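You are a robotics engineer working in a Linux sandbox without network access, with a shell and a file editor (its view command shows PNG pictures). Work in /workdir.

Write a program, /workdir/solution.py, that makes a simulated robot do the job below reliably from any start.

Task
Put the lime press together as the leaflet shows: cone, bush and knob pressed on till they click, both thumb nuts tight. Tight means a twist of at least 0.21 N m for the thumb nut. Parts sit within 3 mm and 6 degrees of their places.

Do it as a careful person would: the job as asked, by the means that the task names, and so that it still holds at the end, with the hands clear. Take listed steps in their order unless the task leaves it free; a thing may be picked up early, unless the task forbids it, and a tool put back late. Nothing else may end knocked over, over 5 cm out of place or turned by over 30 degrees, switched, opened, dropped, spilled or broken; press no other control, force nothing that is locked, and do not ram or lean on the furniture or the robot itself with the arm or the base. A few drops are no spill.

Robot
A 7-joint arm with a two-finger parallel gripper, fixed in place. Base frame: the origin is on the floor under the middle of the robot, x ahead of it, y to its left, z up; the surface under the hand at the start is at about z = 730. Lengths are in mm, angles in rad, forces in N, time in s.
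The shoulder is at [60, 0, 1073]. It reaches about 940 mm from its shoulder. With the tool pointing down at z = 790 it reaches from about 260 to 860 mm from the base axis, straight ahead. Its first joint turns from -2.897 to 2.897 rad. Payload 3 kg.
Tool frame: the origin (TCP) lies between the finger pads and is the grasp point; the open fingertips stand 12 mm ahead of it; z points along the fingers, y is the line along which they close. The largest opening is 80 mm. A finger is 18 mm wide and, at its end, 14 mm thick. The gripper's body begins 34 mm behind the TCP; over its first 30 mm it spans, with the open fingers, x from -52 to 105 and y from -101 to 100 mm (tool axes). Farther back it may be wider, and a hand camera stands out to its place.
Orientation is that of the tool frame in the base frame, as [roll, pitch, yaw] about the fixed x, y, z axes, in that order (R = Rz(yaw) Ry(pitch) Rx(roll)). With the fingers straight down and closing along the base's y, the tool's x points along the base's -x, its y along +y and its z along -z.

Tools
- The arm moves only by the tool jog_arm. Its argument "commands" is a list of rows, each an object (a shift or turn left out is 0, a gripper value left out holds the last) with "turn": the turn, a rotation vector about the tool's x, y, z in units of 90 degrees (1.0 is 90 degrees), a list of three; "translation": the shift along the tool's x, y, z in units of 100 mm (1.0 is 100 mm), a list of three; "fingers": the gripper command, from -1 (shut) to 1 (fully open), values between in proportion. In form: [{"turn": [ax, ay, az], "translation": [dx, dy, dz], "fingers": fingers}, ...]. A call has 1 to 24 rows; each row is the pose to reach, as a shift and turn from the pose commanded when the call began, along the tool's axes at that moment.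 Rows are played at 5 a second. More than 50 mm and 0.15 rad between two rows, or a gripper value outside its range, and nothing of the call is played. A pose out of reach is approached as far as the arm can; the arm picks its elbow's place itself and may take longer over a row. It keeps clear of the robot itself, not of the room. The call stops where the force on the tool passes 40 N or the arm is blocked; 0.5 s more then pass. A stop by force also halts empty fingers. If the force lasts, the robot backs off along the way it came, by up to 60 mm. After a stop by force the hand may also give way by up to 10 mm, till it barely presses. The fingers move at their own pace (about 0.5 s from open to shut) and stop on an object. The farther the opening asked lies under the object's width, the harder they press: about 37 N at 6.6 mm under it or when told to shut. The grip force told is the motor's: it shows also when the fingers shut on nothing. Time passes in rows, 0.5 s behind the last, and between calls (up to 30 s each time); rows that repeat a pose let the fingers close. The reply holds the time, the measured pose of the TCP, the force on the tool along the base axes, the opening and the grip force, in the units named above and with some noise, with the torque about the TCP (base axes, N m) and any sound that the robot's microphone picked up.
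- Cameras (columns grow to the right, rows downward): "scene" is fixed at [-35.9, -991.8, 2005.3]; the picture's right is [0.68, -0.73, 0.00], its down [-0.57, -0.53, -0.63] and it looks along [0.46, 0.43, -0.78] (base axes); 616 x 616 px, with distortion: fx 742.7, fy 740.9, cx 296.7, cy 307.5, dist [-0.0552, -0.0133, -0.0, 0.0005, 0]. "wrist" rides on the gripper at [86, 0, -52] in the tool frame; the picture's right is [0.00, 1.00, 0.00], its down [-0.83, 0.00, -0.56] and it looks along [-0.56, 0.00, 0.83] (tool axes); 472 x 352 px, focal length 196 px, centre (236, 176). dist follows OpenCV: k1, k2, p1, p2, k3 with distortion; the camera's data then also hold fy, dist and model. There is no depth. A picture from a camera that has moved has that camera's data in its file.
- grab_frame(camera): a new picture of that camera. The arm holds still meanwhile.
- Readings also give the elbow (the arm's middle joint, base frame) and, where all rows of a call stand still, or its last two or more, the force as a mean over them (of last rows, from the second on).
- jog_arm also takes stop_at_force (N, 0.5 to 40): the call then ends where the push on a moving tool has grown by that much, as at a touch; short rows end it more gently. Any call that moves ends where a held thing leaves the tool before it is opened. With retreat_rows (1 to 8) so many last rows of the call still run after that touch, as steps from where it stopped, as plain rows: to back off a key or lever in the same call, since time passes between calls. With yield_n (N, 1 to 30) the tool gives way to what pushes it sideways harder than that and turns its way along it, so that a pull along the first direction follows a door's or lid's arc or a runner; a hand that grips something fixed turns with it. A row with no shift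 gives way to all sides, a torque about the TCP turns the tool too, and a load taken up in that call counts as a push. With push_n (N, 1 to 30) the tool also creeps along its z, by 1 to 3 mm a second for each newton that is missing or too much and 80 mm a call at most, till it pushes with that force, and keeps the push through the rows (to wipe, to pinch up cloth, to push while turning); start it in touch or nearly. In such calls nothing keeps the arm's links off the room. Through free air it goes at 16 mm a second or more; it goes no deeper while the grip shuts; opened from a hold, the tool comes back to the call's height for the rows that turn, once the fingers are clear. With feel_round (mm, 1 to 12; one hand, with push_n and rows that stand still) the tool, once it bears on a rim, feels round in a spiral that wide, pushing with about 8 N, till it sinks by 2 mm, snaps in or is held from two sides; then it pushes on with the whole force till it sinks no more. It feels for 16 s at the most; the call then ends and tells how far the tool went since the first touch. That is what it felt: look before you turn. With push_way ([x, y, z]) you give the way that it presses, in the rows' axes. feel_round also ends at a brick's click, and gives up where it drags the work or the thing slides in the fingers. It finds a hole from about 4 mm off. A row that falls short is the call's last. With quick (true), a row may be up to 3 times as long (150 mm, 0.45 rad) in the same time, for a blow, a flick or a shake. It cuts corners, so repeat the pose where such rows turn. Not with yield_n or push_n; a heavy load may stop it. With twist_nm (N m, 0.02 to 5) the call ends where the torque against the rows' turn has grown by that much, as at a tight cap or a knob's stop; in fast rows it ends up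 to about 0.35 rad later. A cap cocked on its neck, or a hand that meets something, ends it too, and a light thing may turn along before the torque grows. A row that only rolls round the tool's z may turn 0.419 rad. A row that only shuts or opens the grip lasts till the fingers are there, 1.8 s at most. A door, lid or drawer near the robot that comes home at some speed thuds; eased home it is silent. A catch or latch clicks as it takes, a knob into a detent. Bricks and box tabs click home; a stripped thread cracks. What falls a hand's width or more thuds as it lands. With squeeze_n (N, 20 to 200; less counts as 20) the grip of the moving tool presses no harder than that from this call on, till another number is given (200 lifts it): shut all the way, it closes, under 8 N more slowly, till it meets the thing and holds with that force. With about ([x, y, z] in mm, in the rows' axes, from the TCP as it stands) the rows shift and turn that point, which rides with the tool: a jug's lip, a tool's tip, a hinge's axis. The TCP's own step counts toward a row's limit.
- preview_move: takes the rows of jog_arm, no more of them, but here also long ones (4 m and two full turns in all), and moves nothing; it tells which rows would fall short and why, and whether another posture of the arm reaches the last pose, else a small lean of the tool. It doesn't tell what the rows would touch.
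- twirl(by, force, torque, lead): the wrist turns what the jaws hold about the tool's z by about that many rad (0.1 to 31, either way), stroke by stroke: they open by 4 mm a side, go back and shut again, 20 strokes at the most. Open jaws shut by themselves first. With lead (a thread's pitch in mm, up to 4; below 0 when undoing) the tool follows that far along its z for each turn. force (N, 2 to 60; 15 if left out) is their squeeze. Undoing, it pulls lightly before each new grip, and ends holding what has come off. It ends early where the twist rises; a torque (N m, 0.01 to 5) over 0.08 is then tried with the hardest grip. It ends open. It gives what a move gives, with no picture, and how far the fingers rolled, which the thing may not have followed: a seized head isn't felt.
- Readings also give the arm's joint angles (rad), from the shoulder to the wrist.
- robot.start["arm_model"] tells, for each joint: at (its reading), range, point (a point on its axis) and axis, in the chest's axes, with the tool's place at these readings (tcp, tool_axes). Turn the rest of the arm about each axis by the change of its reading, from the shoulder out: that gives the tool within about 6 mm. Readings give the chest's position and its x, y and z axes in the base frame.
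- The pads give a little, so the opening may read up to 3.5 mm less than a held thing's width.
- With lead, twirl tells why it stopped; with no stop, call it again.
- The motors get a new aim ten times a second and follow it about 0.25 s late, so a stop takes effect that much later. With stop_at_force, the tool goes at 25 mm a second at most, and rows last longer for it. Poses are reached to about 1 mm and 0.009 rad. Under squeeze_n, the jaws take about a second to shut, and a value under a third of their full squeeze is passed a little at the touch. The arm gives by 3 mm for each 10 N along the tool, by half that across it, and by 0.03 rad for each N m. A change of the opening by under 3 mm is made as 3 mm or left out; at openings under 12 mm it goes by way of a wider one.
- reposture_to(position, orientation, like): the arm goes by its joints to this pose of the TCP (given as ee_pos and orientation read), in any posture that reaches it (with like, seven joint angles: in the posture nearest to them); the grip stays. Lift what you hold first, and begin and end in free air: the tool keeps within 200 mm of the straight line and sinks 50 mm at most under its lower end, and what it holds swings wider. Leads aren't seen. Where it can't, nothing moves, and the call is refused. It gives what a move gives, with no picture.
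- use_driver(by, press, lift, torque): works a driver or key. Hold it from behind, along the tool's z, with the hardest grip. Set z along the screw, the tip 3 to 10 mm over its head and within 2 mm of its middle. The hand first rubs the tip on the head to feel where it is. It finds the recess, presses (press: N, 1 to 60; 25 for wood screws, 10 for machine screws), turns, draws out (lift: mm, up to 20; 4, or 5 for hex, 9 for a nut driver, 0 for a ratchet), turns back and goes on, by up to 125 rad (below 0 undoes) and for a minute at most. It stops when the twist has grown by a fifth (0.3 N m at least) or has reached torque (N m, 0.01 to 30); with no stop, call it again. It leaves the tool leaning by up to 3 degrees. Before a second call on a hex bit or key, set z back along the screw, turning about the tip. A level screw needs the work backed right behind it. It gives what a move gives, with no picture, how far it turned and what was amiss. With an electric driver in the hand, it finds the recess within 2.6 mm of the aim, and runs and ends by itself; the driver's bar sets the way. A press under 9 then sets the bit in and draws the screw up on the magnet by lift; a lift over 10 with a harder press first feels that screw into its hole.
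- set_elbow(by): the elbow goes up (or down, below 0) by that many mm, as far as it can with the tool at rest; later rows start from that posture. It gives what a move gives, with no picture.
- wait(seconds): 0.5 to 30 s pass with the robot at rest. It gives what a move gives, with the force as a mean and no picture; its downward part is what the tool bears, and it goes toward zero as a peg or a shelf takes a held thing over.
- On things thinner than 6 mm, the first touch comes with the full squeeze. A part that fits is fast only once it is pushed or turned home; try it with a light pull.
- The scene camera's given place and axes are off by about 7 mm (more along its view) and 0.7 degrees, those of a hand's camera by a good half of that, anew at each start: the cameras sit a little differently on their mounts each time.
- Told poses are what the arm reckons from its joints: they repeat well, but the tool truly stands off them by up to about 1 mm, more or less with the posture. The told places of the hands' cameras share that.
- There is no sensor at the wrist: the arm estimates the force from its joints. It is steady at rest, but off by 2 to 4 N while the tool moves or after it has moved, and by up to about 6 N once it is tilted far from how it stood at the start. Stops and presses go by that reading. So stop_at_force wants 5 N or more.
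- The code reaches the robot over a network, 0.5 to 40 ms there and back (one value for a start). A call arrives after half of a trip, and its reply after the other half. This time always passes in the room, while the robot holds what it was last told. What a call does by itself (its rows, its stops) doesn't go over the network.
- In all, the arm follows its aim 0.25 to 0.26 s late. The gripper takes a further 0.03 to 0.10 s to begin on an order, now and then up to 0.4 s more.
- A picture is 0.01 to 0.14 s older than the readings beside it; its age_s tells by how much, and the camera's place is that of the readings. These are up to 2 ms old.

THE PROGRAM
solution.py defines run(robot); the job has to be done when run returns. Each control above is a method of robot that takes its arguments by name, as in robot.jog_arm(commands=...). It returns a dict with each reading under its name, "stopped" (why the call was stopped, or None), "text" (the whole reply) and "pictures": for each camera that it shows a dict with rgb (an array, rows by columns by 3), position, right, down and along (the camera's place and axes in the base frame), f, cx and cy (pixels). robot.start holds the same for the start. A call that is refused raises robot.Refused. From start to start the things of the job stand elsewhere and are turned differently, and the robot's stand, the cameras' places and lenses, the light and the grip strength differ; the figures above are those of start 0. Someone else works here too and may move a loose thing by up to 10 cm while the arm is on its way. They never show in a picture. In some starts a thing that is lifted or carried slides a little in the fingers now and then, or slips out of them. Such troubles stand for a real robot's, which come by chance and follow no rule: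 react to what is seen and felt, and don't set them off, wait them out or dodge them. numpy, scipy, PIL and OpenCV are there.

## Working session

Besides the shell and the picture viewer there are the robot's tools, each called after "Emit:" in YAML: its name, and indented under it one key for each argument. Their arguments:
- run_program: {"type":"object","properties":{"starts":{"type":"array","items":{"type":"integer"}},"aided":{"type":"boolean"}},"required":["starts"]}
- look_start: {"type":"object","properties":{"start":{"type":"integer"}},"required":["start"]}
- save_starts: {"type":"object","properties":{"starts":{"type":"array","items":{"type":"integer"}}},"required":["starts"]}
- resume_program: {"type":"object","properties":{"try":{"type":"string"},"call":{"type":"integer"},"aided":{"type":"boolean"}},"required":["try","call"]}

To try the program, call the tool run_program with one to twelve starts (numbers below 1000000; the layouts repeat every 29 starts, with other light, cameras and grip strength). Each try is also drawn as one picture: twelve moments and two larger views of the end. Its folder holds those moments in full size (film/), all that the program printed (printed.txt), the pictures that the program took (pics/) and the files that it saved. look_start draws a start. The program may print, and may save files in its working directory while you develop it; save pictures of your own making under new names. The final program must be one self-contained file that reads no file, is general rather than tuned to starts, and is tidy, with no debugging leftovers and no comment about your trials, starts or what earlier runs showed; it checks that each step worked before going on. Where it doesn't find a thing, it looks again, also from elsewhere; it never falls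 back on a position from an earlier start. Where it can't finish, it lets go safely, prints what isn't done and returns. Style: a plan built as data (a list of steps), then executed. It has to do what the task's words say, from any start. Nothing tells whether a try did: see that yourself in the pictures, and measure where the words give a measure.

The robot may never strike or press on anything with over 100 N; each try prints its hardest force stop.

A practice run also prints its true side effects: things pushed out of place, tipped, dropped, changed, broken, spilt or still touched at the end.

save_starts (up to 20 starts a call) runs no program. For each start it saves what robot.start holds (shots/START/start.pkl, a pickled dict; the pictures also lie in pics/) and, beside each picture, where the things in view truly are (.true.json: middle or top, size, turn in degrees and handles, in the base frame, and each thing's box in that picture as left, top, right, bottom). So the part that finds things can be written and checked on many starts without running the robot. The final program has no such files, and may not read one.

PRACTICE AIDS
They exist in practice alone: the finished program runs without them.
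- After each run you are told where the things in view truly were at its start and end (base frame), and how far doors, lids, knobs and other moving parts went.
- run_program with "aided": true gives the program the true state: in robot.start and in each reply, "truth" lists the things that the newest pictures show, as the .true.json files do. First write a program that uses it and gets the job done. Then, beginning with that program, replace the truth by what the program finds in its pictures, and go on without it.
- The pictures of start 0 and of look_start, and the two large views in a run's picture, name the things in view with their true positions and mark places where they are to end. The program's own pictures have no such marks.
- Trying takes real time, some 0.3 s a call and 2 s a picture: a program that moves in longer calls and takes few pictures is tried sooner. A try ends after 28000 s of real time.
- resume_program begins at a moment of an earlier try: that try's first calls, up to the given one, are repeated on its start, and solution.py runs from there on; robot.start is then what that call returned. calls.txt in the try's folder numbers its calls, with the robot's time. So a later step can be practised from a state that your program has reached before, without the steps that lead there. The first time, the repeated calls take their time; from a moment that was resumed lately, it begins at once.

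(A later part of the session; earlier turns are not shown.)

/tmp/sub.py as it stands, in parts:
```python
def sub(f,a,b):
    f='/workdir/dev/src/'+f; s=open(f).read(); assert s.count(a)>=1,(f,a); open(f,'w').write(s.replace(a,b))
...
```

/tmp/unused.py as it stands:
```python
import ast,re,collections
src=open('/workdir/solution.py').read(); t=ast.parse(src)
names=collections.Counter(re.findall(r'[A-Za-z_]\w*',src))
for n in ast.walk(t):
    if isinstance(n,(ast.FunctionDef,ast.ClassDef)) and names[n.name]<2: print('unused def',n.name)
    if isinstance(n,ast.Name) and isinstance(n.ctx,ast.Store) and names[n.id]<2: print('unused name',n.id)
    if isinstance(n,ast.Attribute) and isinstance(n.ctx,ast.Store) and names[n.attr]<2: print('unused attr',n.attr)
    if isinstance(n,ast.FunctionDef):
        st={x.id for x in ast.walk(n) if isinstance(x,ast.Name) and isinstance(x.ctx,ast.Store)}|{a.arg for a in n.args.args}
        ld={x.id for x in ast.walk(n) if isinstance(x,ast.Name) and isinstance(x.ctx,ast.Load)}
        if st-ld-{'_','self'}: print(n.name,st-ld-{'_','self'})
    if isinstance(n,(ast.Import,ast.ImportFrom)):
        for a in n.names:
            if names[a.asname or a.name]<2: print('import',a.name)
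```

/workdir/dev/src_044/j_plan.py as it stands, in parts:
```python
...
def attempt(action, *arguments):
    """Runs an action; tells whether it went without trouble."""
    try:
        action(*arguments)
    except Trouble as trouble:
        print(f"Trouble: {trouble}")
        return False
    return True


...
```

View /workdir/runs/047_start1023/film.png

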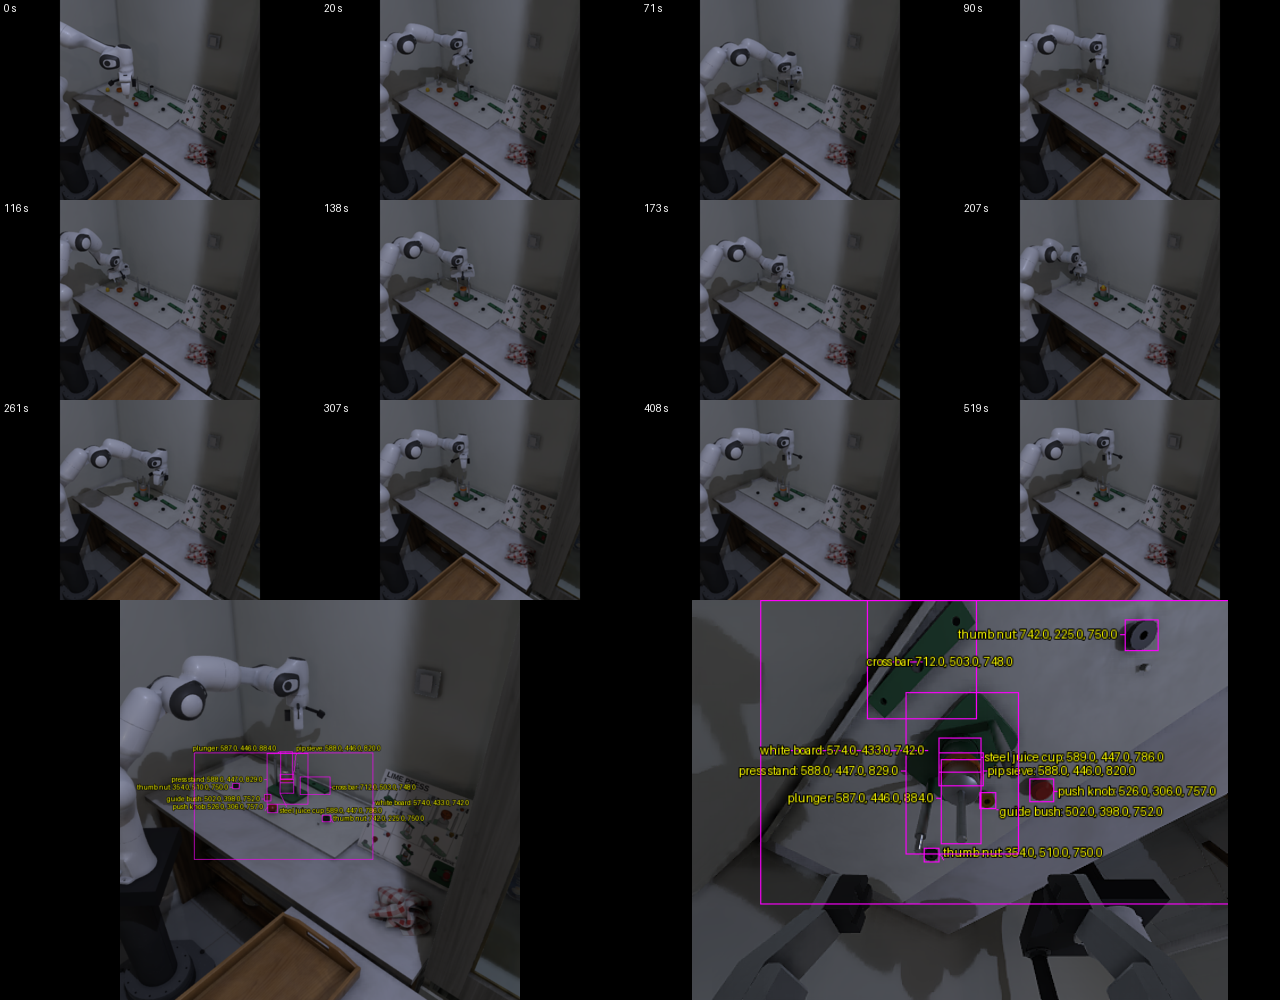

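```bash
cd /workdir; cat dev/src/a_geom.py dev/src/b_shapes.py
```

```text
"""Puts the lime press together in the leaflet's order.

The hand camera is calibrated on the stand. Parts are found by fitting their outlines to its
pictures, moves are checked against a model of the bench, and every step is checked by touch,
sound and sight. Lengths are in mm, angles in rad, forces in N.
"""
from copy import copy
from dataclasses import dataclass
from functools import cached_property
from itertools import product

import cv2
import numpy as np
from numpy.linalg import inv, norm
from scipy import ndimage
from scipy.spatial.transform import Rotation

# ---------------------------------------------------------------- geometry

PI = np.pi
DEG = PI / 180
UP = np.array([0.0, 0.0, 1.0])


def frame(position=(0, 0, 0), turn=(0, 0, 0)):
    """A 4x4 pose from a position and a rotation vector."""
    pose = np.eye(4)
    pose[:3, :3] = cv2.Rodrigues(np.array(turn, float))[0]
    pose[:3, 3] = position
    return pose


def hand_frame(point, yaw, lean=0.0, roll=0.0):
    """The tool at a point, its camera looking towards yaw, its fingers leaning that way and to the side."""
    return frame(point, yaw * UP) @ frame(turn=(0, PI - lean, 0)) @ frame(turn=(roll, 0, 0))


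def apply(pose, points):
    return np.asarray(points, float) @ pose[:3, :3].T + pose[:3, 3]


def shifted(pose, shift):
    return frame(shift) @ pose


def heading(vector):
    return np.arctan2(vector[1], vector[0])


def wrap(angle):
    return (angle + PI) % (2 * PI) - PI


def tilt_of(pose):
    return np.arccos(np.clip(pose[2, 2], -1, 1))


def ramp(value, low, high):
    return np.clip((value - low) / (high - low), 0, 1)


def spaced(start, end, step):
    """Values from start to end, both included, at most step apart."""
    span = np.max(np.abs(np.subtract(end, start)))
    return np.linspace(start, end, int(np.ceil(span / step)) + 1)


def lattice(*axes):
    return np.stack(np.meshgrid(*axes, indexing="ij"), axis=-1).astype(float)


def ring(radius, z, x=0.0, y=0.0, count=48):
    angle = np.arange(count) * 2 * PI / count
    return np.c_[x + radius * np.cos(angle), y + radius * np.sin(angle), np.full(count, float(z))]


def lathe(*profile, x=0.0, y=0.0, count=48):
    """Points on a turned surface, from its (radius, z) profile."""
    rows = [row for a, b in zip(profile, profile[1:]) for row in spaced(a, b, 20)[:-1]]
    return np.vstack([ring(r, z, x, y, count) for r, z in rows + [profile[-1]]])


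def block(x, y, z, far=None, step=10):
    """Points on a box; with far = (x, y) its section tapers to those spans at the second z."""
    near = np.array([x, y], float)
    far = near if far is None else np.array(far, float)
    counts = [len(spaced(*span, step)) for span in (x, y, z)]
    grid = np.array(list(product(*(np.linspace(0, 1, max(n, 2)) for n in counts))))
    grid = grid[((grid == 0) | (grid == 1)).any(1)]
    spans = near + grid[:, 2, None, None] * (far - near)
    flat = spans[..., 0] + grid[:, :2] * (spans[..., 1] - spans[..., 0])
    return np.c_[flat, z[0] + grid[:, 2] * (z[1] - z[0])]


def corners(x, y, z):
    return np.array(list(product(x, y, z)), float)


def rounded_plate(half_x, half_y, radius, z):
    arc = ring(radius, z) + 1e-9
    return np.vstack([arc + (sx * (half_x - radius), sy * (half_y - radius), 0)
                      for sx, sy in product((-1, 1), repeat=2)])


FACETS = np.vstack([ring(np.cos(e), np.sin(e), count=16) for e in np.arange(-60, 61, 30) * DEG]
                   + [UP, -UP])


class Solid:
    """The convex hull of some points, in a paint; one can see as deep into it as it is hollow."""

    def __init__(self, points, paint="steel", hollow=0.0):
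        self.points, self.paint, self.hollow = points, paint, hollow
        self.support = (points @ FACETS.T).max(0)
        self.low, self.high = points.min(0), points.max(0)

    def distance(self, points, reach):
        """Distances to the points, exact only below reach."""
        result = np.maximum(self.low - points, points - self.high).max(1)
        near = result < reach
        result[near] = (points[near] @ FACETS.T - self.support).max(1)
        return result

    def entry(self, eye, rays):
        """Where each ray from the eye enters the solid, in ray lengths; inf for a miss."""
        result = np.full(len(rays), np.inf)
        middle = (self.low + self.high) / 2 - eye
        aimed = norm(np.cross(rays, middle), axis=1) < norm(self.high - self.low) / 2 * norm(rays, axis=1)
        if aimed.any():
            slope = rays[aimed] @ FACETS.T + 1e-12
            crossing = (self.support - FACETS @ eye) / slope
            enter = np.where(slope < 0, crossing, 0).max(1)
            leave = np.where(slope > 0, crossing, np.inf).min(1)
            result[aimed] = np.where(enter < leave, enter + self.hollow, np.inf)
        return result


@dataclass
class Rim:
    """A circular edge on a face that looks along the part's z (facing 1) or against it (-1)."""
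    points: np.ndarray
    facing: int = 1
    paint: str = "hole"


class Shape:
    def __init__(self, *solids, rims=()):
        self.solids, self.rims, self.paint = solids, rims, solids[0].paint
        self.points = np.vstack([solid.points for solid in solids])
        self.middle = (self.points.min(0) + self.points.max(0)) / 2
        self.radius = norm(self.points - self.middle, axis=1).max()


@dataclass(eq=False)
class Body:
    shape: Shape
    pose: np.ndarray

    @property
    def middle(self):
        return apply(self.pose, self.shape.middle)

    def distance(self, points, reach=100.0):
        local = apply(inv(self.pose), points)
        return np.min([solid.distance(local, reach) for solid in self.shape.solids], axis=0)

    def entry(self, eye, rays):
        eye, rays = apply(inv(self.pose), eye), rays @ self.pose[:3, :3]
        return np.min([solid.entry(eye, rays) for solid in self.shape.solids], axis=0)


def clearance(poses, bodies, points):
    """For each pose, the least distance from points given in its frame to any of the bodies."""
    placed = points @ poses[:, :3, :3].transpose(0, 2, 1) + poses[:, None, :3, 3]
    least, size = np.full(len(poses), 60.0), norm(points, axis=1).max()
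    for body in bodies:
        near = body.distance(poses[:, :3, 3], 0) < size + 30
        if near.any():
            away = body.distance(placed[near].reshape(-1, 3), 30).reshape(near.sum(), -1)
            least[near] = np.minimum(least[near], away.min(1))
    return least


# ---------------------------------------------------------------- the kit, the bench and the hand

BOARD_TOP, BOARD_THICKNESS = 742.0, 12.0
POST_Y, POST_TOP, STUD_TOP = 68.0, 150.0, 175.0
STUD_PROFILE = (4, POST_TOP), (4, STUD_TOP - 1), (3, STUD_TOP)

STAND = Shape(
    Solid(np.vstack([rounded_plate(54.8, 84.8, 20.6, z) for z in (1.6, 13.2)]), "green"),
    *(Solid(lathe((7, 14), (7, POST_TOP), y=y)) for y in (-POST_Y, POST_Y)),
    *(Solid(lathe(*STUD_PROFILE, y=y)) for y in (-POST_Y, POST_Y)))
STUD = Shape(Solid(lathe(*STUD_PROFILE)))
CUP = Shape(Solid(lathe((28.2, 0), (29.2, 1), (29.2, 59.6))), rims=[Rim(ring(25.7, 59.6))])
SIEVE = Shape(Solid(lathe((25.2, 0), (25.2, 7.7)), "orange"), Solid(lathe((29, 7.7), (29, 23.8)), "orange", hollow=14))
CONE = Shape(Solid(lathe((17.9, 0), (17.9, 16.5), (14.9, 25), (9.4, 32), (0.5, 37)), "gold"))
PLUNGER = Shape(Solid(lathe((24.4, 0), (24.4, 38.2), (22.2, 42.2))), Solid(lathe((5, 42.2), (5, 125))),
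                rims=[Rim(ring(21.2, 0), -1)])
BAR = Shape(Solid(block((-85, 85), (-16, 16), (0, 12)), "green"),
            rims=[Rim(ring(r, 12, x=x)) for r, x in ((4.3, -POST_Y), (8.8, 0), (4.3, POST_Y))])
BUSH = Shape(Solid(lathe((8.6, 0), (8.6, 10)), "gold"), Solid(lathe((13.9, 10), (13.9, 21)), "gold"),
             rims=[Rim(ring(5.4, 21)), Rim(ring(5.4, 0), -1)])
NUT = Shape(Solid(lathe((8.5, 0), (8.5, 5.1)), "dark"), Solid(lathe((14.7, 5.1), (14.7, 17)), "dark"),
            rims=[Rim(ring(4.2, 17)), Rim(ring(4.2, 0), -1)])
KNOB = Shape(Solid(lathe((12, 0), (12, 9)), "red"),
             Solid(lathe((12, 9), (18.9, 13.5), (18.9, 25.4), (12.6, 31)), "red"), rims=[Rim(ring(5.2, 0), -1)])

# The bench, from the foot of the stand: x towards the back wall, y to the left.
BOARD_X, BOARD_Y = (-200, 160), (-430, 430)
GROUND = Shape(Solid(corners(BOARD_X, BOARD_Y, (-60, 0))),
               Solid(corners((-430, 200), (-900, 500), (-60, -BOARD_THICKNESS))))
SURROUNDS = Shape(
    Solid(corners((149, 200), BOARD_Y, (-60, 14))),
    Solid(lathe((6, -60), (6, 18), x=-90, y=-260)),
    Solid(corners((174, 400), (-1200, 700), (-700, 1200))),
    Solid(corners((-1200, 400), (492, 700), (-700, 1200))),
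    Solid(np.vstack([corners((-98, 200), (-880, -434), (-12,)), corners((56, 200), (-880, -434), (254,))])))


FINGERTIP = 12.0


def finger_solids(gap):
    """The fingers in the tool's frame, at an opening."""
    def across(side, inner, outer):
        return side * (gap / 2 + inner), side * (gap / 2 + outer)

    return [solid for s in (-1, 1) for solid in (
        Solid(block((-9, 9), across(s, 0, 14), (FINGERTIP, -9), step=7)),
        Solid(block((-9, 9), across(s, 5, 15), (-5, -36), far=((-11, 11), across(s, 1, 28)), step=8)))]


def pads(gap):
    """The black pads of the fingers, as the camera sees them."""
    return Shape(*(Solid(corners((-7.8, 9.2), (s * (gap / 2 - 0.4), s * (gap / 2 + 9.2)), (-5.9, 9.4)), "dark")
                   for s in (-1, 1)))


PALM = Solid(block((-20, 20), (-100, 100), (-34, -100), far=((-32, 32), (-103, 103))))
HAND_POINTS = np.vstack([
    PALM.points,
    block((-52, -25), (-18, 18), (-54, -96)),
    block((74, 112), (-16, 16), (-44, -77)),
    block((72, 96), (-9, 9), (-70, -112), far=((28, 52), (-9, 9))),
    lathe((45, -100), (45, -160), count=24),
    block((-28, 28), (-105, -45), (-108, -152), step=15)])


@dataclass(frozen=True)
class Seat:
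    """Where a part belongs. Heights are those of the part's foot above the stand's."""
    part: str
    onto: str               # what the part has to be lined up with
    entry: float            # the height at which it meets that
    height: float           # the height at which it ends
    proud: float = 0.0      # how far above that it rests till it is made fast
    y: float = 0.0          # its place across the stand
    peeks: tuple = (0,)     # sideways shifts from which the camera sees past it


@dataclass(eq=False)
class Part(Body):
    """A part of the kit. Its pose is None while it isn't known."""
    name: str
    width: float            # between the fingers
    waist: float            # the height of that width above its foot
    hold: float             # the TCP's height above its foot in a straight grip
    ends: tuple = (0, 180)  # the tilts, in degrees, at which it can stand
    lies: float = 90        # and the one at which it lies
    round: bool = True
    seat: Seat = None
    fast: bool = False
    misses: tuple = ()      # places where it seemed to be but wasn't


class Bench:
    """What is known of the bench: where its fixed things, the stand and the parts are."""

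    def __init__(self, parts):
        self.parts = parts
        self.ground, self.surrounds = Body(GROUND, None), Body(SURROUNDS, None)
        self.stand = Body(STAND, None)

    @property
    def site(self):
        return self.ground.pose

    @property
    def top(self):
        """The board's height, as the arm reckons it."""
        return BOARD_TOP if self.site is None else self.site[2, 3]

    def set_site(self, pose):
        self.ground.pose = self.surrounds.pose = self.stand.pose = pose

    @property
    def press(self):
        return [self.stand] + [part for part in self.parts if part.seat]

    def part_in(self, seat):
        return next((part for part in self.parts if part.seat is seat), None)

    def move_press(self, pose):
        change = pose @ inv(self.stand.pose)
        for body in self.press:
            body.pose = change @ body.pose

    def things(self, but=()):
        return [body for body in (self.stand, *self.parts) if body.pose is not None and body not in but]

    def levels(self, point, doubt=25.0):
        """The heights at which something near the point may be standing."""
        x, y, _ = apply(inv(self.site), point)
        inside = min(x - BOARD_X[0], y - BOARD_Y[0], BOARD_Y[1] - y)
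        return [self.top] * bool(inside > -doubt) + [self.top - BOARD_THICKNESS] * bool(inside < doubt)
```

```bash
cd /workdir; cat dev/src/e_eye.py; cat dev/dbg.py dev/rec.py
```

```text
# ---------------------------------------------------------------- seeing

HUES = {"green": (140, 45), "gold": (43, 12), "orange": (22, 9), "red": (0, 11)}


def camera_frame(shot):
    pose = np.eye(4)
    pose[:3] = np.transpose([shot["right"], shot["down"], shot["along"], shot["position"]])
    return pose


def sample(image, pixels):
    """An image's values at an array (rows, columns, 2) of pixels."""
    pixels = pixels.astype(np.float32)
    return cv2.remap(image, pixels[..., 0], pixels[..., 1], cv2.INTER_LINEAR, borderMode=cv2.BORDER_REPLICATE)


@dataclass
class Outline:
    """Points on a body's visible edges: in its own frame, in the picture, and their outward normals."""
    points: np.ndarray
    pixels: np.ndarray
    normals: np.ndarray
    paints: np.ndarray


class Picture:
    """A picture of the hand camera, balanced so that the board is white."""

    def __init__(self, shot, eye, gap):
        self.eye, self.hand = eye, camera_frame(shot) @ inv(eye.told_mount)
        self.focal, self.centre = shot["f"], np.array([shot["cx"], shot["cy"]])
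        self.size = np.array(shot["rgb"].shape[1::-1])
        self.blinds = [Body(Shape(PALM, *finger_solids(gap)), self.hand)]
        rgb = shot["rgb"].astype(np.float32) + 1
        light = rgb.mean(2)
        bright = light >= np.median(light)
        cast = np.median(rgb[bright] / light[bright, None], axis=0)
        self.colour = (rgb / cast / np.percentile(light, 85)).astype(np.float32)
        self.grain = float(np.median(np.sqrt(np.square(np.gradient(self.smooth, axis=1)).mean(2))))

    @property
    def smooth(self):
        return cv2.GaussianBlur(self.colour, (0, 0), 0.7)

    @property
    def camera(self):
        return self.hand @ self.eye.mount

    def pixels(self, seen):
        """Pixels of points given in the camera's frame."""
        return seen[..., :2] / np.maximum(seen[..., 2:], 1) * self.focal + self.centre

    def project(self, points):
        return self.pixels(apply(inv(self.camera), points))

    def rays(self, pixels):
        return np.c_[(pixels - self.centre) / self.focal, np.ones(len(pixels))] @ self.camera[:3, :3].T

    def inside(self, pixels, border=3):
        return ((pixels > border) & (pixels < self.size - 1 - border)).all(-1)

    def depths(self, pixels, bodies):
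        """How deep in the picture the nearest of the bodies lies at each pixel."""
        eye, rays = self.camera[:3, 3], self.rays(pixels)
        return np.min([body.entry(eye, rays) for body in bodies], axis=0)

    def shows(self, body, others):
        """The share of the body that is in the picture and not hidden by the hand or the others."""
        seen = apply(inv(self.camera) @ body.pose, body.shape.points[::5])
        pixels = self.pixels(seen)
        clear = self.depths(pixels, [*self.blinds, *others]) > seen[:, 2]
        return np.mean(clear & self.inside(pixels) & (seen[:, 2] > 20))

    def silhouette(self, bodies, grow=2):
        mask = np.zeros(self.size[::-1], np.uint8)
        for body in bodies:
            for solid in body.shape.solids:
                seen = apply(inv(self.camera) @ body.pose, solid.points)
                if (seen[:, 2] > 5).any():
                    hull = cv2.convexHull(self.pixels(seen[seen[:, 2] > 5]).round().astype(np.int32))
                    cv2.fillConvexPoly(mask, hull, 1)
        return cv2.dilate(mask, np.ones((2 * grow + 1,) * 2, np.uint8)) > 0

    @cached_property
    def paints(self):
        """For each paint, how well each pixel matches it."""
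        hue, saturation, value = cv2.split(cv2.cvtColor(self.smooth, cv2.COLOR_RGB2HSV))
        vivid = ramp(saturation * value / (value + 0.06), 0.18, 0.36)
        maps = {name: vivid * ramp(np.abs((hue - middle + 180) % 360 - 180), 1.3 * span, 0.8 * span)
                for name, (middle, span) in HUES.items()}
        maps["dark"] = ramp(np.log(value), -0.25, -1.6) * (1 - vivid)
        maps["steel"] = (1 - vivid) * ramp(value, 0.2, 0.34)
        return maps

    def evidence(self, paint, others):
        """A map of the paint; for steel, maps of the edges in eight directions that the others don't explain."""
        if paint != "steel":
            return self.paints[paint]
        right, down = np.gradient(self.smooth, axis=(1, 0))
        across = [np.sqrt(np.square(x * right + y * down).mean(2)) for x, y, _ in ring(1, 0, count=16)[:8].tolist()]
        maps = [ramp(across[i] - across[i - 4], 0.5 * self.grain, 2 * self.grain + 0.012) for i in range(8)]
        maps = np.array([edges - cv2.blur(edges, (15, 15)) for edges in maps])
        maps[:, self.silhouette([*self.blinds, *others])] = 0.1
        return maps

    def trace(self, seen, spacing):
        """Samples the hull of points in the camera's frame: the points, pixels and outward normals."""
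        seen = seen[seen[:, 2] > 8]
        if len(seen) < 3:
            return np.zeros((0, 3)), np.zeros((0, 2)), np.zeros((0, 2))
        first = seen[cv2.convexHull(self.pixels(seen).astype(np.float32), returnPoints=False)[:, 0]]
        second = np.roll(first, -1, axis=0)
        sides = self.pixels(second) - self.pixels(first)
        lengths = norm(sides, axis=1) + 1e-9
        ends = np.cumsum(lengths)
        marks = np.arange(spacing / 2, ends[-1], spacing)
        side = np.searchsorted(ends, marks)
        first, second = first[side], second[side]
        part = (1 - (ends[side] - marks) / lengths[side])[:, None]
        part = part * first[:, 2:] / (part * first[:, 2:] + (1 - part) * second[:, 2:])
        points = first + part * (second - first)
        pixels, normals = self.pixels(points), sides[side, ::-1] * (1, -1) / lengths[side, None]
        keep = self.inside(pixels)
        return points[keep], pixels[keep], normals[keep]

    def outline(self, body, others=None, spacing=2.0):
        """The body's edges that neither itself nor, if given, the hand and the others hide."""
        relative = inv(self.camera) @ body.pose
        eye = inv(relative)[:3, 3]
        rims = [rim for rim in body.shape.rims if rim.facing * (eye[2] - rim.points[0, 2]) > 0.2 * norm(eye)]
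        pieces = []
        for piece in (*body.shape.solids, *rims):
            seen, pixels, normals = self.trace(apply(relative, piece.points), spacing)
            rays = self.rays(pixels + 2 * normals) @ body.pose[:3, :3]
            keep = np.ones(len(seen), bool)
            for solid in body.shape.solids:
                if solid is not piece:
                    keep &= solid.entry(eye, rays) >= (np.inf if solid.paint == piece.paint else seen[:, 2] - 6)
            pieces.append((seen[keep], pixels[keep], normals[keep], np.full(keep.sum(), piece.paint, object)))
        seen, pixels, normals, paints = (np.concatenate(column) for column in zip(*pieces))
        keep = np.ones(len(seen), bool)
        if others is not None:
            for offset in (-1.5, 2.5):
                keep &= self.depths(pixels + offset * normals, [*self.blinds, *others]) > seen[:, 2] - 1
        return Outline(apply(inv(relative), seen[keep]), pixels[keep], normals[keep], paints[keep])

    def find_edges(self, outline, reach):
        """Looks along the outline's normals: the likeliest edge pixel on each, and its quality."""
        steps = np.arange(-reach - 2, reach + 2.1, 0.5)
        lines = outline.pixels[:, None] + steps[:, None] * outline.normals[:, None]
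        along = outline.normals[:, None, ::-1] * (1, -1)
        values = np.mean([sample(self.colour, lines + side * along) for side in (-0.8, 0, 0.8)], axis=0)
        slope = np.sqrt(np.square(values[:, 3:-1] + values[:, 4:] - values[:, 1:-3] - values[:, :-4]).mean(2)) / 3
        before, peak, after = slope[:, 1:-3], slope[:, 2:-2], slope[:, 3:-1]
        quality = ramp(peak, self.grain, 2 * self.grain + 0.04) * (peak >= before) * (peak >= after)
        for paint in set(outline.paints) - {"steel"}:
            rows = outline.paints == paint
            inner = -4 * values[rows].mean(2) if paint == "hole" else sample(self.paints[paint], lines[rows])
            quality[rows] *= ramp(inner[:, :-8] - inner[:, 8:], 0, 0.5)
        steps = steps[4:-4]
        best = np.arange(len(lines)), np.argmax(quality * peak ** 0.3 * np.exp(-0.5 * (steps / reach) ** 2), axis=1)
        before, peak, after = before[best], peak[best], after[best]
        fine = np.clip((before - after) / np.minimum(before - 2 * peak + after, -1e-6) / 4, -0.25, 0.25)
        return outline.pixels + (steps[best[1]] + fine)[:, None] * outline.normals, quality[best]


class Eye:
    """The hand camera: where it sits, and fitting bodies to its pictures."""

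    def __init__(self, arm):
        self.arm = arm
        self.mount = self.told_mount = inv(arm.pose) @ camera_frame(arm.robot.start["pictures"]["wrist"])
        self.bleed = 0.25

    def snap(self):
        return Picture(self.arm.robot.grab_frame(camera="wrist")["pictures"]["wrist"], self, self.arm.gap)

    def calibrate(self, stand, pictures):
        """Learns the camera's place from the pads and its turn from the stand; tells the stand's pose."""
        turn = 0.01, 0.01, 0.01
        pose = self.fit(stand, (10, 10, 0, 0, 0, 0.05), pictures, [], (12, 8, 5, 3, 2, 1.5, 1.5), (5, 5, 5, *turn, 0.3))
        from_hand = [copy(picture) for picture in pictures]
        for picture in from_hand:
            picture.hand = np.eye(4)
        self.fit(Body(pads(self.arm.gap), np.eye(4)), np.zeros(6), from_hand, None, slack=(1, 1, 1, 0, 0, 0, 0))
        stand = Body(stand.shape, pose)
        return self.fit(stand, (10, 10, 1, 0, 0, 0.05), pictures, [], (3, 2, 1.5, 1.5), (0, 0, 0, *turn, 0))

    def fit(self, body, spread, pictures, others, reaches=(4, 2.5, 1.5), slack=(0,) * 7):
        """The pose near the body's at which its edges lie on those in the pictures.

        The spread tells how far it may be shifted along, and turned about, its own axes. The slack
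        tells the same for the camera in the tool's frame, and for the bleeding of light across edges.
        """
        mount, bleed, pivot = self.mount, self.bleed, body.shape.middle
        ways = np.diag([*spread, *slack])
        ways = ways[ways.any(1)]

        def model(values):
            change = values @ ways
            return (body.pose @ frame(pivot + change[:3], change[3:6]) @ frame(-pivot),
                    frame(change[6:9], change[9:12]) @ mount, bleed + change[12])

        def misses(pose, mount, bleed):
            return np.concatenate([
                ((picture.pixels(apply(inv(picture.hand @ mount) @ pose, outline.points)) - edges)
                 * outline.normals).sum(1) - bleed * np.where(outline.paints == "hole", 0, 1)
                for picture, outline, edges, _ in found])

        values, pose, unit = np.zeros(len(ways)), body.pose, np.eye(len(ways))
        for reach in reaches:
            outlines = [(picture, picture.outline(Body(body.shape, pose), others)) for picture in pictures]
            found = [(picture, outline, *picture.find_edges(outline, reach))
                     for picture, outline in outlines if len(outline.points)]
            if not found:
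                break
            quality = np.concatenate([item[3] for item in found])
            miss = misses(*model(values))
            rates = np.transpose([(misses(*model(values + 0.01 * way)) - miss) / 0.01 for way in unit])
            step = np.zeros(len(values))
            for scale in (reach, reach / 2, reach / 4, reach / 4):
                weights = 3 * quality / (1 + ((miss + rates @ step) / scale) ** 2)
                step = -np.linalg.solve(rates.T * weights @ rates + unit, rates.T @ (weights * miss) + values)
            values = values + step
            pose, self.mount, self.bleed = model(values)
        return pose

    @staticmethod
    def sweep(body, shifts, views):
        """Roughly how well the body's outline suits the views (pictures with their evidence) at each shift."""
        total, count = np.zeros(len(shifts)), 0.5
        for picture, evidence in views:
            depth = apply(inv(picture.camera), body.middle)[2]
            if depth < 40 or not picture.inside(picture.project(body.middle), 0):
                continue
            scale = picture.focal / depth
            outline = picture.outline(body, spacing=scale * body.shape.radius / 9)
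            painted = outline.paints == body.shape.paint
            if painted.sum() < 10:
                continue
            pixels = picture.project(apply(body.pose, outline.points) + shifts[:, None])
            if body.shape.paint == "steel":
                direction = np.round(heading(outline.normals.T) * 8 / PI).astype(int) % 8
                column, row = np.moveaxis(np.clip(pixels.round().astype(int), 0, picture.size - 1), -1, 0)
                match = evidence[direction, row, column]
            else:
                margin = (1 + 2 * scale) * outline.normals
                match = (sample(evidence, pixels - margin) - sample(evidence, pixels + margin))[:, painted]
            total, count = total + match.mean(1, dtype=float), count + 1
        return total / count

    def likeness(self, body, pictures, others):
        """From 0 to 1, how well the pictures bear out the body: by its edges and by its paint."""
        matched, due, shared, covered = 0.0, 1e-6, 0.0, 1e-6
        paint = body.shape.paint
        for picture in pictures:
            outline = picture.outline(body, others)
            if len(outline.points) < 8:
                continue
            found, quality = picture.find_edges(outline, 1.5)
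            miss = ((outline.pixels - found) * outline.normals).sum(1) - self.bleed
            matched += quality @ np.exp(-0.5 * (miss / 0.8) ** 2)
            due += np.where(outline.paints == "hole", 0.6, 1).sum()
            painted = Body(Shape(*(s for s in body.shape.solids if s.paint == paint)), body.pose)
            extent = picture.project(apply(body.pose, painted.shape.points))
            low, high = extent.min(0), extent.max(0)
            low, high = low - 0.2 * (high - low), high + 0.2 * (high - low)
            grid = np.stack(np.meshgrid(*np.linspace(low, high, 22).T), axis=-1).reshape(-1, 2)
            grid = grid[picture.inside(grid)]
            if not len(grid):
                continue
            depth = picture.depths(grid, [painted])
            clear = picture.depths(grid, [*picture.blinds, *others]) >= depth
            own, match = np.isfinite(depth)[clear], sample(picture.paints[paint], grid[:, None])[clear, 0]
            shared += match[own].sum()
            covered += own.sum() + (0 if paint == "steel" else match[~own].sum())
        by_chance = 0.2 if paint == "steel" else 0
        return float(ramp(matched / due * (shared / covered) ** 0.5, by_chance, 1))



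_R = None; _NOTES = []
_NAMES = {id(CUP):'steel juice cup',id(SIEVE):'pip sieve',id(CONE):'ribbed cone',id(PLUNGER):'plunger',id(BAR):'cross bar',id(BUSH):'guide bush',id(NUT):'thumb nut',id(KNOB):'push knob'}
def _fmt(a):
    if isinstance(a, Body):
        if a.pose is None: return 'None'
        s = f'{a.middle.round(1)} t{tilt_of(a.pose)/DEG:.0f}'
        T = [t for t in _R.truth or [] if t['name'] == _NAMES.get(id(a.shape))]
        if T:
            t = min(T, key=lambda t: norm(t['centre'] - a.middle)); s += f' (true {t["centre"]} t{t["tilt"]})'
        return s
    if isinstance(a, np.ndarray): return str(a.round(2))
    return str(a)
def note(*a): _NOTES.append(f'[{len(_R.log)-1}] ' + ' '.join(_fmt(x) for x in a))
_print = print
def print(*a):
    _NOTES.append(f'[{len(_R.log)-1}] ## ' + ' '.join(map(str, a)))
    if not any(w in str(a[0]) for w in ('heard', 'STOPPED', 'Not done')) and len([n for n in _NOTES if '## Trouble' in n]) < 7: _print(_NOTES[-1][:110])
_run = run
def run(robot):
    global _R
    _R = _Rec(robot); t0 = _tm.process_time()
    try: _run(_R)
    except Exception: _NOTES.append(_tb.format_exc()); raise
    finally:
        _R.save(); _NOTES.append(f'cpu {_tm.process_time()-t0:.0f} pics {_R.npic} calls {len(_R.log)}'); open('notes.txt', 'w').write('\n'.join(_NOTES) + '\n')
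_STATES = {}; _perform = Fitter.perform
def _snap_perform(self, action, seat):
    b = self.bench; seats = [s for _, s in PLAN]
    _STATES[len(_R.log) - 1] = dict(step=PLAN.index((action, seat)), site=b.site, stand=b.stand.pose, parts=[(p.pose, seats.index(p.seat) if p.seat else None, p.fast) for p in b.parts],
        eye=(self.eye.mount, self.eye.told_mount, self.eye.bleed), perch=vars(self.mover.perch), load=self.mover.load is not None)
    _pk.dump(_STATES, open('states.pkl', 'wb'))
    return _perform(self, action, seat)
Fitter.perform = _snap_perform


# ================= development recorder =================
import pickle as _pk, time as _tm, traceback as _tb
np.set_printoptions(precision=2, suppress=True, linewidth=170)
class _Rec:
    def __init__(s, robot):
        s._r = robot; s.start = robot.start; s.Refused = robot.Refused; s.log = []; s.tag = ''; s.truth = {}; s.npic = 0
        s._keep('start', {}, robot.start)
    def _keep(s, name, kw, r):
        e = dict(r); e.pop('text', None)
        e['pictures'] = {c: {**p, 'rgb': cv2.imencode('.png', p['rgb'])[1]} for c, p in (r.get('pictures') or {}).items()}
        s.log.append((name, kw, e, s.tag))
        if r.get('truth') is not None: s.truth = r['truth']
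    def __getattr__(s, name):
        f = getattr(s._r, name)
        def call(**kw):
            r = f(**kw); s._keep(name, kw, r)
            if name == 'grab_frame': s.npic += 1
            if r.get('stopped') and 'stop_at_force' not in kw and 'twist_nm' not in kw and name != 'twirl': print(f'  [{len(s.log)-1}] STOPPED {name}: {r["stopped"]} F={r.get("contact_force")} p={r.get("ee_pos")}')
            if r.get('heard'): print(f'  [{len(s.log)-1}] heard {r["heard"]} in {name}')
            return r
        return call
    def save(s): _pk.dump(s.log, open('rec.pkl', 'wb'))
```

```bash
cd /workdir; python3 - <<'E'
exec(open('dev/sub.py').read())
sub('dev/src/j_plan.py', "    except Trouble as trouble:", "    except (Trouble, ValueError) as trouble:")
E
grep -n "except" dev/src/j_plan.py; ./build.sh final; awk 'length>120' solution.py; python3 /tmp/unused.py; grep -n "note" solution.py; ls shots/0 shots/0/pics; cat mont.py
```

```text
49:    except Trouble as trouble:
1734 solution.py
unused def run
shots/0:
pics
start.pkl

shots/0/pics:
000_scene.json
000_scene.png
000_scene.true.json
000_wrist.json
000_wrist.png
000_wrist.true.json
import sys, cv2, numpy as np, glob
def br(im):
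    im=im.astype(np.float32); g=np.percentile(im,99.0)
    return np.clip((im/g)**0.8*255,0,255).astype(np.uint8)
out=sys.argv[1]; s=float(sys.argv[2]); cols=int(sys.argv[3]); fs=sys.argv[4:]
ims=[]
for f in fs:
    im=cv2.resize(br(cv2.imread(f)),None,fx=s,fy=s,interpolation=cv2.INTER_CUBIC if s>=1 else cv2.INTER_AREA)
    cv2.putText(im,f.split('/')[-1][:-4],(5,15),0,0.5,(0,255,255),1); ims.append(im)
H=max(i.shape[0] for i in ims); W=max(i.shape[1] for i in ims)
ims=[cv2.copyMakeBorder(i,0,H-i.shape[0],0,W-i.shape[1],0) for i in ims]
while len(ims)%cols: ims.append(ims[0]*0)
cv2.imwrite(out,np.vstack([np.hstack(ims[i:i+cols]) for i in range(0,len(ims),cols)]))Traceback (most recent call last):
  File "<stdin>", line 2, in <module>
  File "<string>", line 2, in sub
FileNotFoundError: [Errno 2] No such file or directory: '/workdir/dev/src/dev/src/j_plan.py'
```

```bash
cd /workdir; python3 - <<'E'
exec(open('dev/sub.py').read())
sub('j_plan.py', "    except Trouble as trouble:", "    except (Trouble, ValueError) as trouble:")
E
grep -n "except" dev/src/j_plan.py; ./build.sh final; awk 'length>120' solution.py; python3 /tmp/unused.py; grep -n "note" solution.py
```

```text
49:    except (Trouble, ValueError) as trouble:
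1734 solution.py
unused def run
```

Emit:
run_program:
  starts: [1017,1020,1025,1026,1027,1028,1029,1030,1031,1032]

```text
start 1017: the program ran to its end; ended at 964 s after 454 calls; force stops 0; side effects: none; picture: runs/048_start1017/film.png
truly, at the start (base frame, mm): steel juice cup middle [844.0, 380.0, 772.0], turned -162.0 degrees; pip sieve middle [691.0, 423.0, 754.0], turned -32.0 degrees; plunger middle [826.0, 92.0, 804.0], turned -6.0 degrees; cross bar middle [799.0, -281.0, 748.0], turned 71.0 degrees; ribbed cone middle [650.0, 239.0, 760.0], turned -141.0 degrees; guide bush middle [594.0, -206.0, 752.0], turned -111.0 degrees; thumb nut middle [689.0, -133.0, 750.0], turned -101.0 degrees; thumb nut middle [860.0, -72.0, 750.0], turned 79.0 degrees; push knob middle [644.0, -339.0, 757.0], turned 158.0 degrees; press stand middle [732.0, 50.0, 829.0], turned -90.0 degrees; white board middle [712.0, 50.0, 742.0], turned -90.0 degrees
truly, at the end (base frame, mm): steel juice cup middle [733.0, 50.0, 786.0], turned 108.0 degrees; pip sieve middle [733.0, 49.0, 820.0], turned -32.0 degrees; plunger middle [732.0, 50.0, 884.0], turned -5.0 degrees; cross bar middle [732.0, 50.0, 898.0], turned 90.0 degrees; guide bush middle [732.0, 50.0, 905.0], turned -171.0 degrees; thumb nut middle [732.0, -18.0, 912.0], turned -160.0 degrees; thumb nut middle [732.0, 118.0, 912.0], turned 103.0 degrees; push knob middle [732.0, 50.0, 952.0], turned -172.0 degrees
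The lime press is put together.

start 1020: the program ran to its end; ended at 1144 s after 565 calls; force stops 0; side effects: none; picture: runs/048_start1020/film.png
truly, at the start (base frame, mm): steel juice cup middle [367.0, 689.0, 772.0], turned 122.0 degrees; pip sieve middle [209.0, 752.0, 754.0], turned -89.0 degrees; plunger middle [383.0, 810.0, 804.0], turned -153.0 degrees; cross bar middle [688.0, 515.0, 748.0], turned -53.0 degrees; ribbed cone middle [241.0, 576.0, 760.0], turned -99.0 degrees; guide bush middle [430.0, 433.0, 752.0], turned 148.0 degrees; thumb nut middle [580.0, 206.0, 750.0], turned -157.0 degrees; thumb nut middle [655.0, 400.0, 750.0], turned 173.0 degrees; push knob middle [496.0, 380.0, 757.0], turned 43.0 degrees; press stand middle [518.0, 518.0, 829.0], turned -45.0 degrees; white board middle [503.0, 503.0, 742.0], turned -45.0 degrees
truly, at the end (base frame, mm): steel juice cup middle [518.0, 519.0, 786.0], turned 91.0 degrees; pip sieve middle [518.0, 518.0, 820.0], turned -135.0 degrees; plunger middle [518.0, 520.0, 884.0], turned 177.0 degrees; cross bar middle [518.0, 519.0, 898.0], turned 135.0 degrees; guide bush middle [518.0, 519.0, 905.0], turned 165.0 degrees; thumb nut middle [470.0, 566.0, 912.0], turned -161.0 degrees; thumb nut middle [566.0, 470.0, 912.0], turned 137.0 degrees; push knob middle [518.0, 520.0, 952.0], turned 41.0 degrees
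Trouble: the cone isn't where it was
Trouble: the thumb nut slipped out of the fingers
Trouble: the cross bar slipped out of the fingers
Trouble: the bush slipped out of the fingers
The lime press is put together.

start 1025: the program ran to its end; ended at 587 s after 327 calls; force stops 0; side effects: none; picture: runs/048_start1025/film.png
truly, at the start (base frame, mm): steel juice cup middle [754.0, 109.0, 772.0], turned -54.0 degrees; pip sieve middle [486.0, 139.0, 754.0], turned 25.0 degrees; plunger middle [667.0, 307.0, 804.0], turned -50.0 degrees; cross bar middle [675.0, -365.0, 748.0], turned -176.0 degrees; ribbed cone middle [552.0, 0.0, 760.0], turned -58.0 degrees; guide bush middle [617.0, -459.0, 752.0], turned -153.0 degrees; thumb nut middle [545.0, -112.0, 750.0], turned -63.0 degrees; thumb nut middle [646.0, -304.0, 750.0], turned 134.0 degrees; push knob middle [581.0, -218.0, 757.0], turned -27.0 degrees; press stand middle [682.0, -50.0, 829.0], turned -90.0 degrees; white board middle [662.0, -50.0, 742.0], turned -90.0 degrees
truly, at the end (base frame, mm): steel juice cup middle [682.0, -49.0, 786.0], turned -115.0 degrees; pip sieve middle [682.0, -49.0, 820.0], turned -21.0 degrees; plunger middle [808.0, -78.0, 760.0], turned -177.0 degrees; cross bar middle [675.0, -365.0, 748.0], turned -176.0 degrees; ribbed cone middle [682.0, -49.0, 840.0], turned -120.0 degrees; guide bush middle [617.0, -459.0, 752.0], turned -153.0 degrees; thumb nut middle [545.0, -112.0, 750.0], turned -63.0 degrees; thumb nut middle [646.0, -304.0, 750.0], turned 134.0 degrees; push knob middle [581.0, -218.0, 757.0], turned -28.0 degrees
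Trouble: the cone slipped out of the fingers
Trouble: the plunger slipped out of the fingers
Trouble: the plunger can't be reached
Trouble: the plunger can't be reached
Trouble: the plunger can't be reached
Trouble: the plunger can't be reached
Trouble: the plunger can't be reached
Trouble: the plunger can't be reached
Trouble: the plunger can't be reached
Not done: place the plunger
Not done: place the cross bar
Not done: place the bush
Not done: press the bush
Not done: place the thumb nut
Not done: tighten the thumb nut
Not done: place the thumb nut
Not done: tighten the thumb nut
Not done: place the knob
Not done: press the knob

start 1026: the program ran to its end; ended at 896 s after 402 calls; force stops 0; side effects: none; picture: runs/048_start1026/film.png
truly, at the start (base frame, mm): steel juice cup middle [790.0, 152.0, 772.0], turned -18.0 degrees; pip sieve middle [562.0, 312.0, 754.0], turned -61.0 degrees; plunger middle [761.0, 304.0, 804.0], turned 95.0 degrees; cross bar middle [685.0, -341.0, 748.0], turned 64.0 degrees; ribbed cone middle [511.0, 59.0, 760.0], turned -178.0 degrees; guide bush middle [540.0, -298.0, 752.0], turned -115.0 degrees; thumb nut middle [576.0, 16.0, 750.0], turned -3.0 degrees; thumb nut middle [816.0, -329.0, 750.0], turned 75.0 degrees; push knob middle [528.0, -365.0, 757.0], turned -75.0 degrees; press stand middle [682.0, -50.0, 829.0], turned -90.0 degrees; white board middle [662.0, -50.0, 742.0], turned -90.0 degrees
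truly, at the end (base frame, mm): steel juice cup middle [682.0, -51.0, 786.0], turned -78.0 degrees; pip sieve middle [682.0, -51.0, 820.0], turned -60.0 degrees; plunger middle [682.0, -50.0, 884.0], turned 65.0 degrees; cross bar middle [682.0, -50.0, 898.0], turned 90.0 degrees; guide bush middle [682.0, -50.0, 905.0], turned -144.0 degrees; thumb nut middle [682.0, -118.0, 912.0], turned -79.0 degrees; thumb nut middle [681.0, 18.0, 912.0], turned 79.0 degrees; push knob middle [683.0, -50.0, 952.0], turned -44.0 degrees
The lime press is put together.

start 1027: the program ran to its end; ended at 1079 s after 496 calls; force stops 0; side effects: none; picture: runs/048_start1027/film.png
truly, at the start (base frame, mm): steel juice cup middle [683.0, 98.0, 772.0], turned 93.0 degrees; pip sieve middle [504.0, 101.0, 754.0], turned 97.0 degrees; plunger middle [714.0, 285.0, 804.0], turned -2.0 degrees; cross bar middle [685.0, -446.0, 748.0], turned 154.0 degrees; ribbed cone middle [576.0, 227.0, 760.0], turned -54.0 degrees; guide bush middle [531.0, -171.0, 752.0], turned -171.0 degrees; thumb nut middle [538.0, -234.0, 750.0], turned 6.0 degrees; thumb nut middle [803.0, -233.0, 750.0], turned 179.0 degrees; push knob middle [504.0, -408.0, 757.0], turned -104.0 degrees; press stand middle [682.0, -100.0, 829.0], turned -90.0 degrees; white board middle [662.0, -100.0, 742.0], turned -90.0 degrees
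truly, at the end (base frame, mm): steel juice cup middle [683.0, -101.0, 786.0], turned 108.0 degrees; pip sieve middle [683.0, -101.0, 820.0], turned 142.0 degrees; plunger middle [682.0, -101.0, 884.0], turned -48.0 degrees; cross bar middle [682.0, -101.0, 898.0], turned 90.0 degrees; guide bush middle [682.0, -101.0, 905.0], turned -141.0 degrees; thumb nut middle [682.0, -169.0, 912.0], turned -11.0 degrees; thumb nut middle [682.0, -33.0, 912.0], turned -138.0 degrees; push knob middle [682.0, -101.0, 952.0], turned -74.0 degrees
Trouble: the cone isn't where it was
Trouble: there is no free way for the arm
Trouble: there is no free way for the arm
The lime press is put together.

start 1028: the program ran to its end; ended at 939 s after 422 calls; force stops 0; side effects: none; picture: runs/048_start1028/film.png
truly, at the start (base frame, mm): steel juice cup middle [698.0, 226.0, 772.0], turned 148.0 degrees; pip sieve middle [488.0, 30.0, 754.0], turned -144.0 degrees; plunger middle [682.0, 360.0, 804.0], turned 157.0 degrees; cross bar middle [723.0, -197.0, 748.0], turned -32.0 degrees; ribbed cone middle [615.0, 254.0, 760.0], turned -25.0 degrees; guide bush middle [544.0, -124.0, 752.0], turned 105.0 degrees; thumb nut middle [620.0, 119.0, 750.0], turned -54.0 degrees; thumb nut middle [704.0, -348.0, 750.0], turned -168.0 degrees; push knob middle [567.0, -315.0, 757.0], turned -115.0 degrees; press stand middle [682.0, 0.0, 829.0], turned -90.0 degrees; white board middle [662.0, 0.0, 742.0], turned -90.0 degrees
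truly, at the end (base frame, mm): steel juice cup middle [684.0, -2.0, 786.0], turned 131.0 degrees; pip sieve middle [684.0, -2.0, 820.0], turned -143.0 degrees; plunger middle [683.0, -1.0, 884.0], turned 88.0 degrees; cross bar middle [683.0, -1.0, 898.0], turned 89.0 degrees; guide bush middle [683.0, -1.0, 905.0], turned 45.0 degrees; thumb nut middle [683.0, -69.0, 912.0], turned -98.0 degrees; thumb nut middle [683.0, 67.0, 912.0], turned 175.0 degrees; push knob middle [683.0, -1.0, 952.0], turned -86.0 degrees
Trouble: the cup slipped out of the fingers
Trouble: the plunger slipped out of the fingers
The lime press is put together.

start 1029: the program ran to its end; ended at 996 s after 484 calls; force stops 0; side effects: none; picture: runs/048_start1029/film.png
truly, at the start (base frame, mm): steel juice cup middle [471.0, 593.0, 772.0], turned 30.0 degrees; pip sieve middle [366.0, 447.0, 754.0], turned -128.0 degrees; plunger middle [501.0, 679.0, 804.0], turned 25.0 degrees; cross bar middle [795.0, 264.0, 748.0], turned 178.0 degrees; guide bush middle [728.0, 117.0, 752.0], turned 101.0 degrees; thumb nut middle [565.0, 336.0, 750.0], turned -24.0 degrees; thumb nut middle [679.0, 440.0, 750.0], turned 113.0 degrees; push knob middle [595.0, 191.0, 757.0], turned -13.0 degrees
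truly, at the end (base frame, mm): steel juice cup middle [554.0, 482.0, 786.0], turned 30.0 degrees; pip sieve middle [555.0, 482.0, 820.0], turned -90.0 degrees; plunger middle [554.0, 483.0, 884.0], turned 24.0 degrees; cross bar middle [554.0, 483.0, 898.0], turned 135.0 degrees; guide bush middle [554.0, 483.0, 905.0], turned 56.0 degrees; thumb nut middle [506.0, 530.0, 912.0], turned -36.0 degrees; thumb nut middle [601.0, 433.0, 912.0], turned 84.0 degrees; push knob middle [554.0, 483.0, 952.0], turned 15.0 degrees
Trouble: the sieve isn't where it was
The lime press is put together.

start 1030: the program ran to its end; ended at 913 s after 392 calls; force stops 0; side effects: none; picture: runs/048_start1030/film.png
truly, at the start (base frame, mm): steel juice cup middle [785.0, 207.0, 772.0], turned 74.0 degrees; pip sieve middle [622.0, 152.0, 754.0], turned -15.0 degrees; plunger middle [710.0, 254.0, 804.0], turned 5.0 degrees; cross bar middle [774.0, -261.0, 748.0], turned 61.0 degrees; ribbed cone middle [554.0, 25.0, 760.0], turned -3.0 degrees; guide bush middle [584.0, -109.0, 752.0], turned -88.0 degrees; thumb nut middle [471.0, 153.0, 743.0], turned 103.0 degrees; thumb nut middle [675.0, -206.0, 750.0], turned 64.0 degrees; push knob middle [527.0, -362.0, 757.0], turned 124.0 degrees
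truly, at the end (base frame, mm): steel juice cup middle [681.0, -1.0, 786.0], turned 15.0 degrees; pip sieve middle [680.0, -1.0, 820.0], turned -60.0 degrees; plunger middle [681.0, -1.0, 884.0], turned -8.0 degrees; cross bar middle [681.0, -1.0, 898.0], turned 90.0 degrees; guide bush middle [681.0, -1.0, 905.0], turned -58.0 degrees; thumb nut middle [681.0, 68.0, 912.0], turned -16.0 degrees; thumb nut middle [681.0, -68.0, 912.0], turned 95.0 degrees; push knob middle [681.0, -1.0, 952.0], turned 154.0 degrees
The lime press is put together.

start 1031: the program ran to its end; ended at 986 s after 454 calls; force stops 0; side effects: none; picture: runs/048_start1031/film.png
truly, at the start (base frame, mm): steel juice cup middle [514.0, 660.0, 772.0], turned 32.0 degrees; pip sieve middle [256.0, 588.0, 754.0], turned 106.0 degrees; plunger middle [328.0, 790.0, 804.0], turned 150.0 degrees; cross bar middle [743.0, 415.0, 748.0], turned -44.0 degrees; ribbed cone middle [384.0, 454.0, 760.0], turned -52.0 degrees; guide bush middle [698.0, 123.0, 752.0], turned -88.0 degrees; thumb nut middle [628.0, 156.0, 750.0], turned -29.0 degrees; thumb nut middle [698.0, 347.0, 750.0], turned 140.0 degrees; push knob middle [716.0, 185.0, 757.0], turned -137.0 degrees
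truly, at the end (base frame, mm): steel juice cup middle [554.0, 483.0, 786.0], turned 83.0 degrees; pip sieve middle [554.0, 483.0, 820.0], turned 105.0 degrees; plunger middle [553.0, 483.0, 884.0], turned 120.0 degrees; cross bar middle [553.0, 483.0, 898.0], turned -45.0 degrees; guide bush middle [553.0, 483.0, 905.0], turned -158.0 degrees; thumb nut middle [505.0, 531.0, 912.0], turned -13.0 degrees; thumb nut middle [601.0, 434.0, 912.0], turned 148.0 degrees; push knob middle [553.0, 483.0, 952.0], turned -106.0 degrees
Trouble: the cup slipped out of the fingers
The lime press is put together.

start 1032: the program ran to its end; ended at 975 s after 420 calls; force stops 0; side effects: none; picture: runs/048_start1032/film.png
truly, at the start (base frame, mm): steel juice cup middle [676.0, 165.0, 772.0], turned -167.0 degrees; pip sieve middle [528.0, 115.0, 754.0], turned 107.0 degrees; plunger middle [806.0, 58.0, 804.0], turned 105.0 degrees; cross bar middle [714.0, -244.0, 748.0], turned -87.0 degrees; ribbed cone middle [530.0, 25.0, 760.0], turned 99.0 degrees; guide bush middle [533.0, -322.0, 752.0], turned -153.0 degrees; thumb nut middle [595.0, -129.0, 750.0], turned 25.0 degrees; thumb nut middle [682.0, -396.0, 750.0], turned 13.0 degrees; push knob middle [554.0, -440.0, 757.0], turned -172.0 degrees
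truly, at the end (base frame, mm): steel juice cup middle [682.0, -52.0, 786.0], turned -160.0 degrees; pip sieve middle [683.0, -52.0, 820.0], turned 107.0 degrees; plunger middle [683.0, -51.0, 884.0], turned 119.0 degrees; cross bar middle [682.0, -52.0, 898.0], turned -91.0 degrees; guide bush middle [682.0, -52.0, 905.0], turned 176.0 degrees; thumb nut middle [680.0, -119.0, 912.0], turned 36.0 degrees; thumb nut middle [682.0, 17.0, 912.0], turned 0.0 degrees; push knob middle [683.0, -51.0, 952.0], turned -128.0 degrees
Trouble: the cup slipped out of the fingers
The lime press is put together.
```

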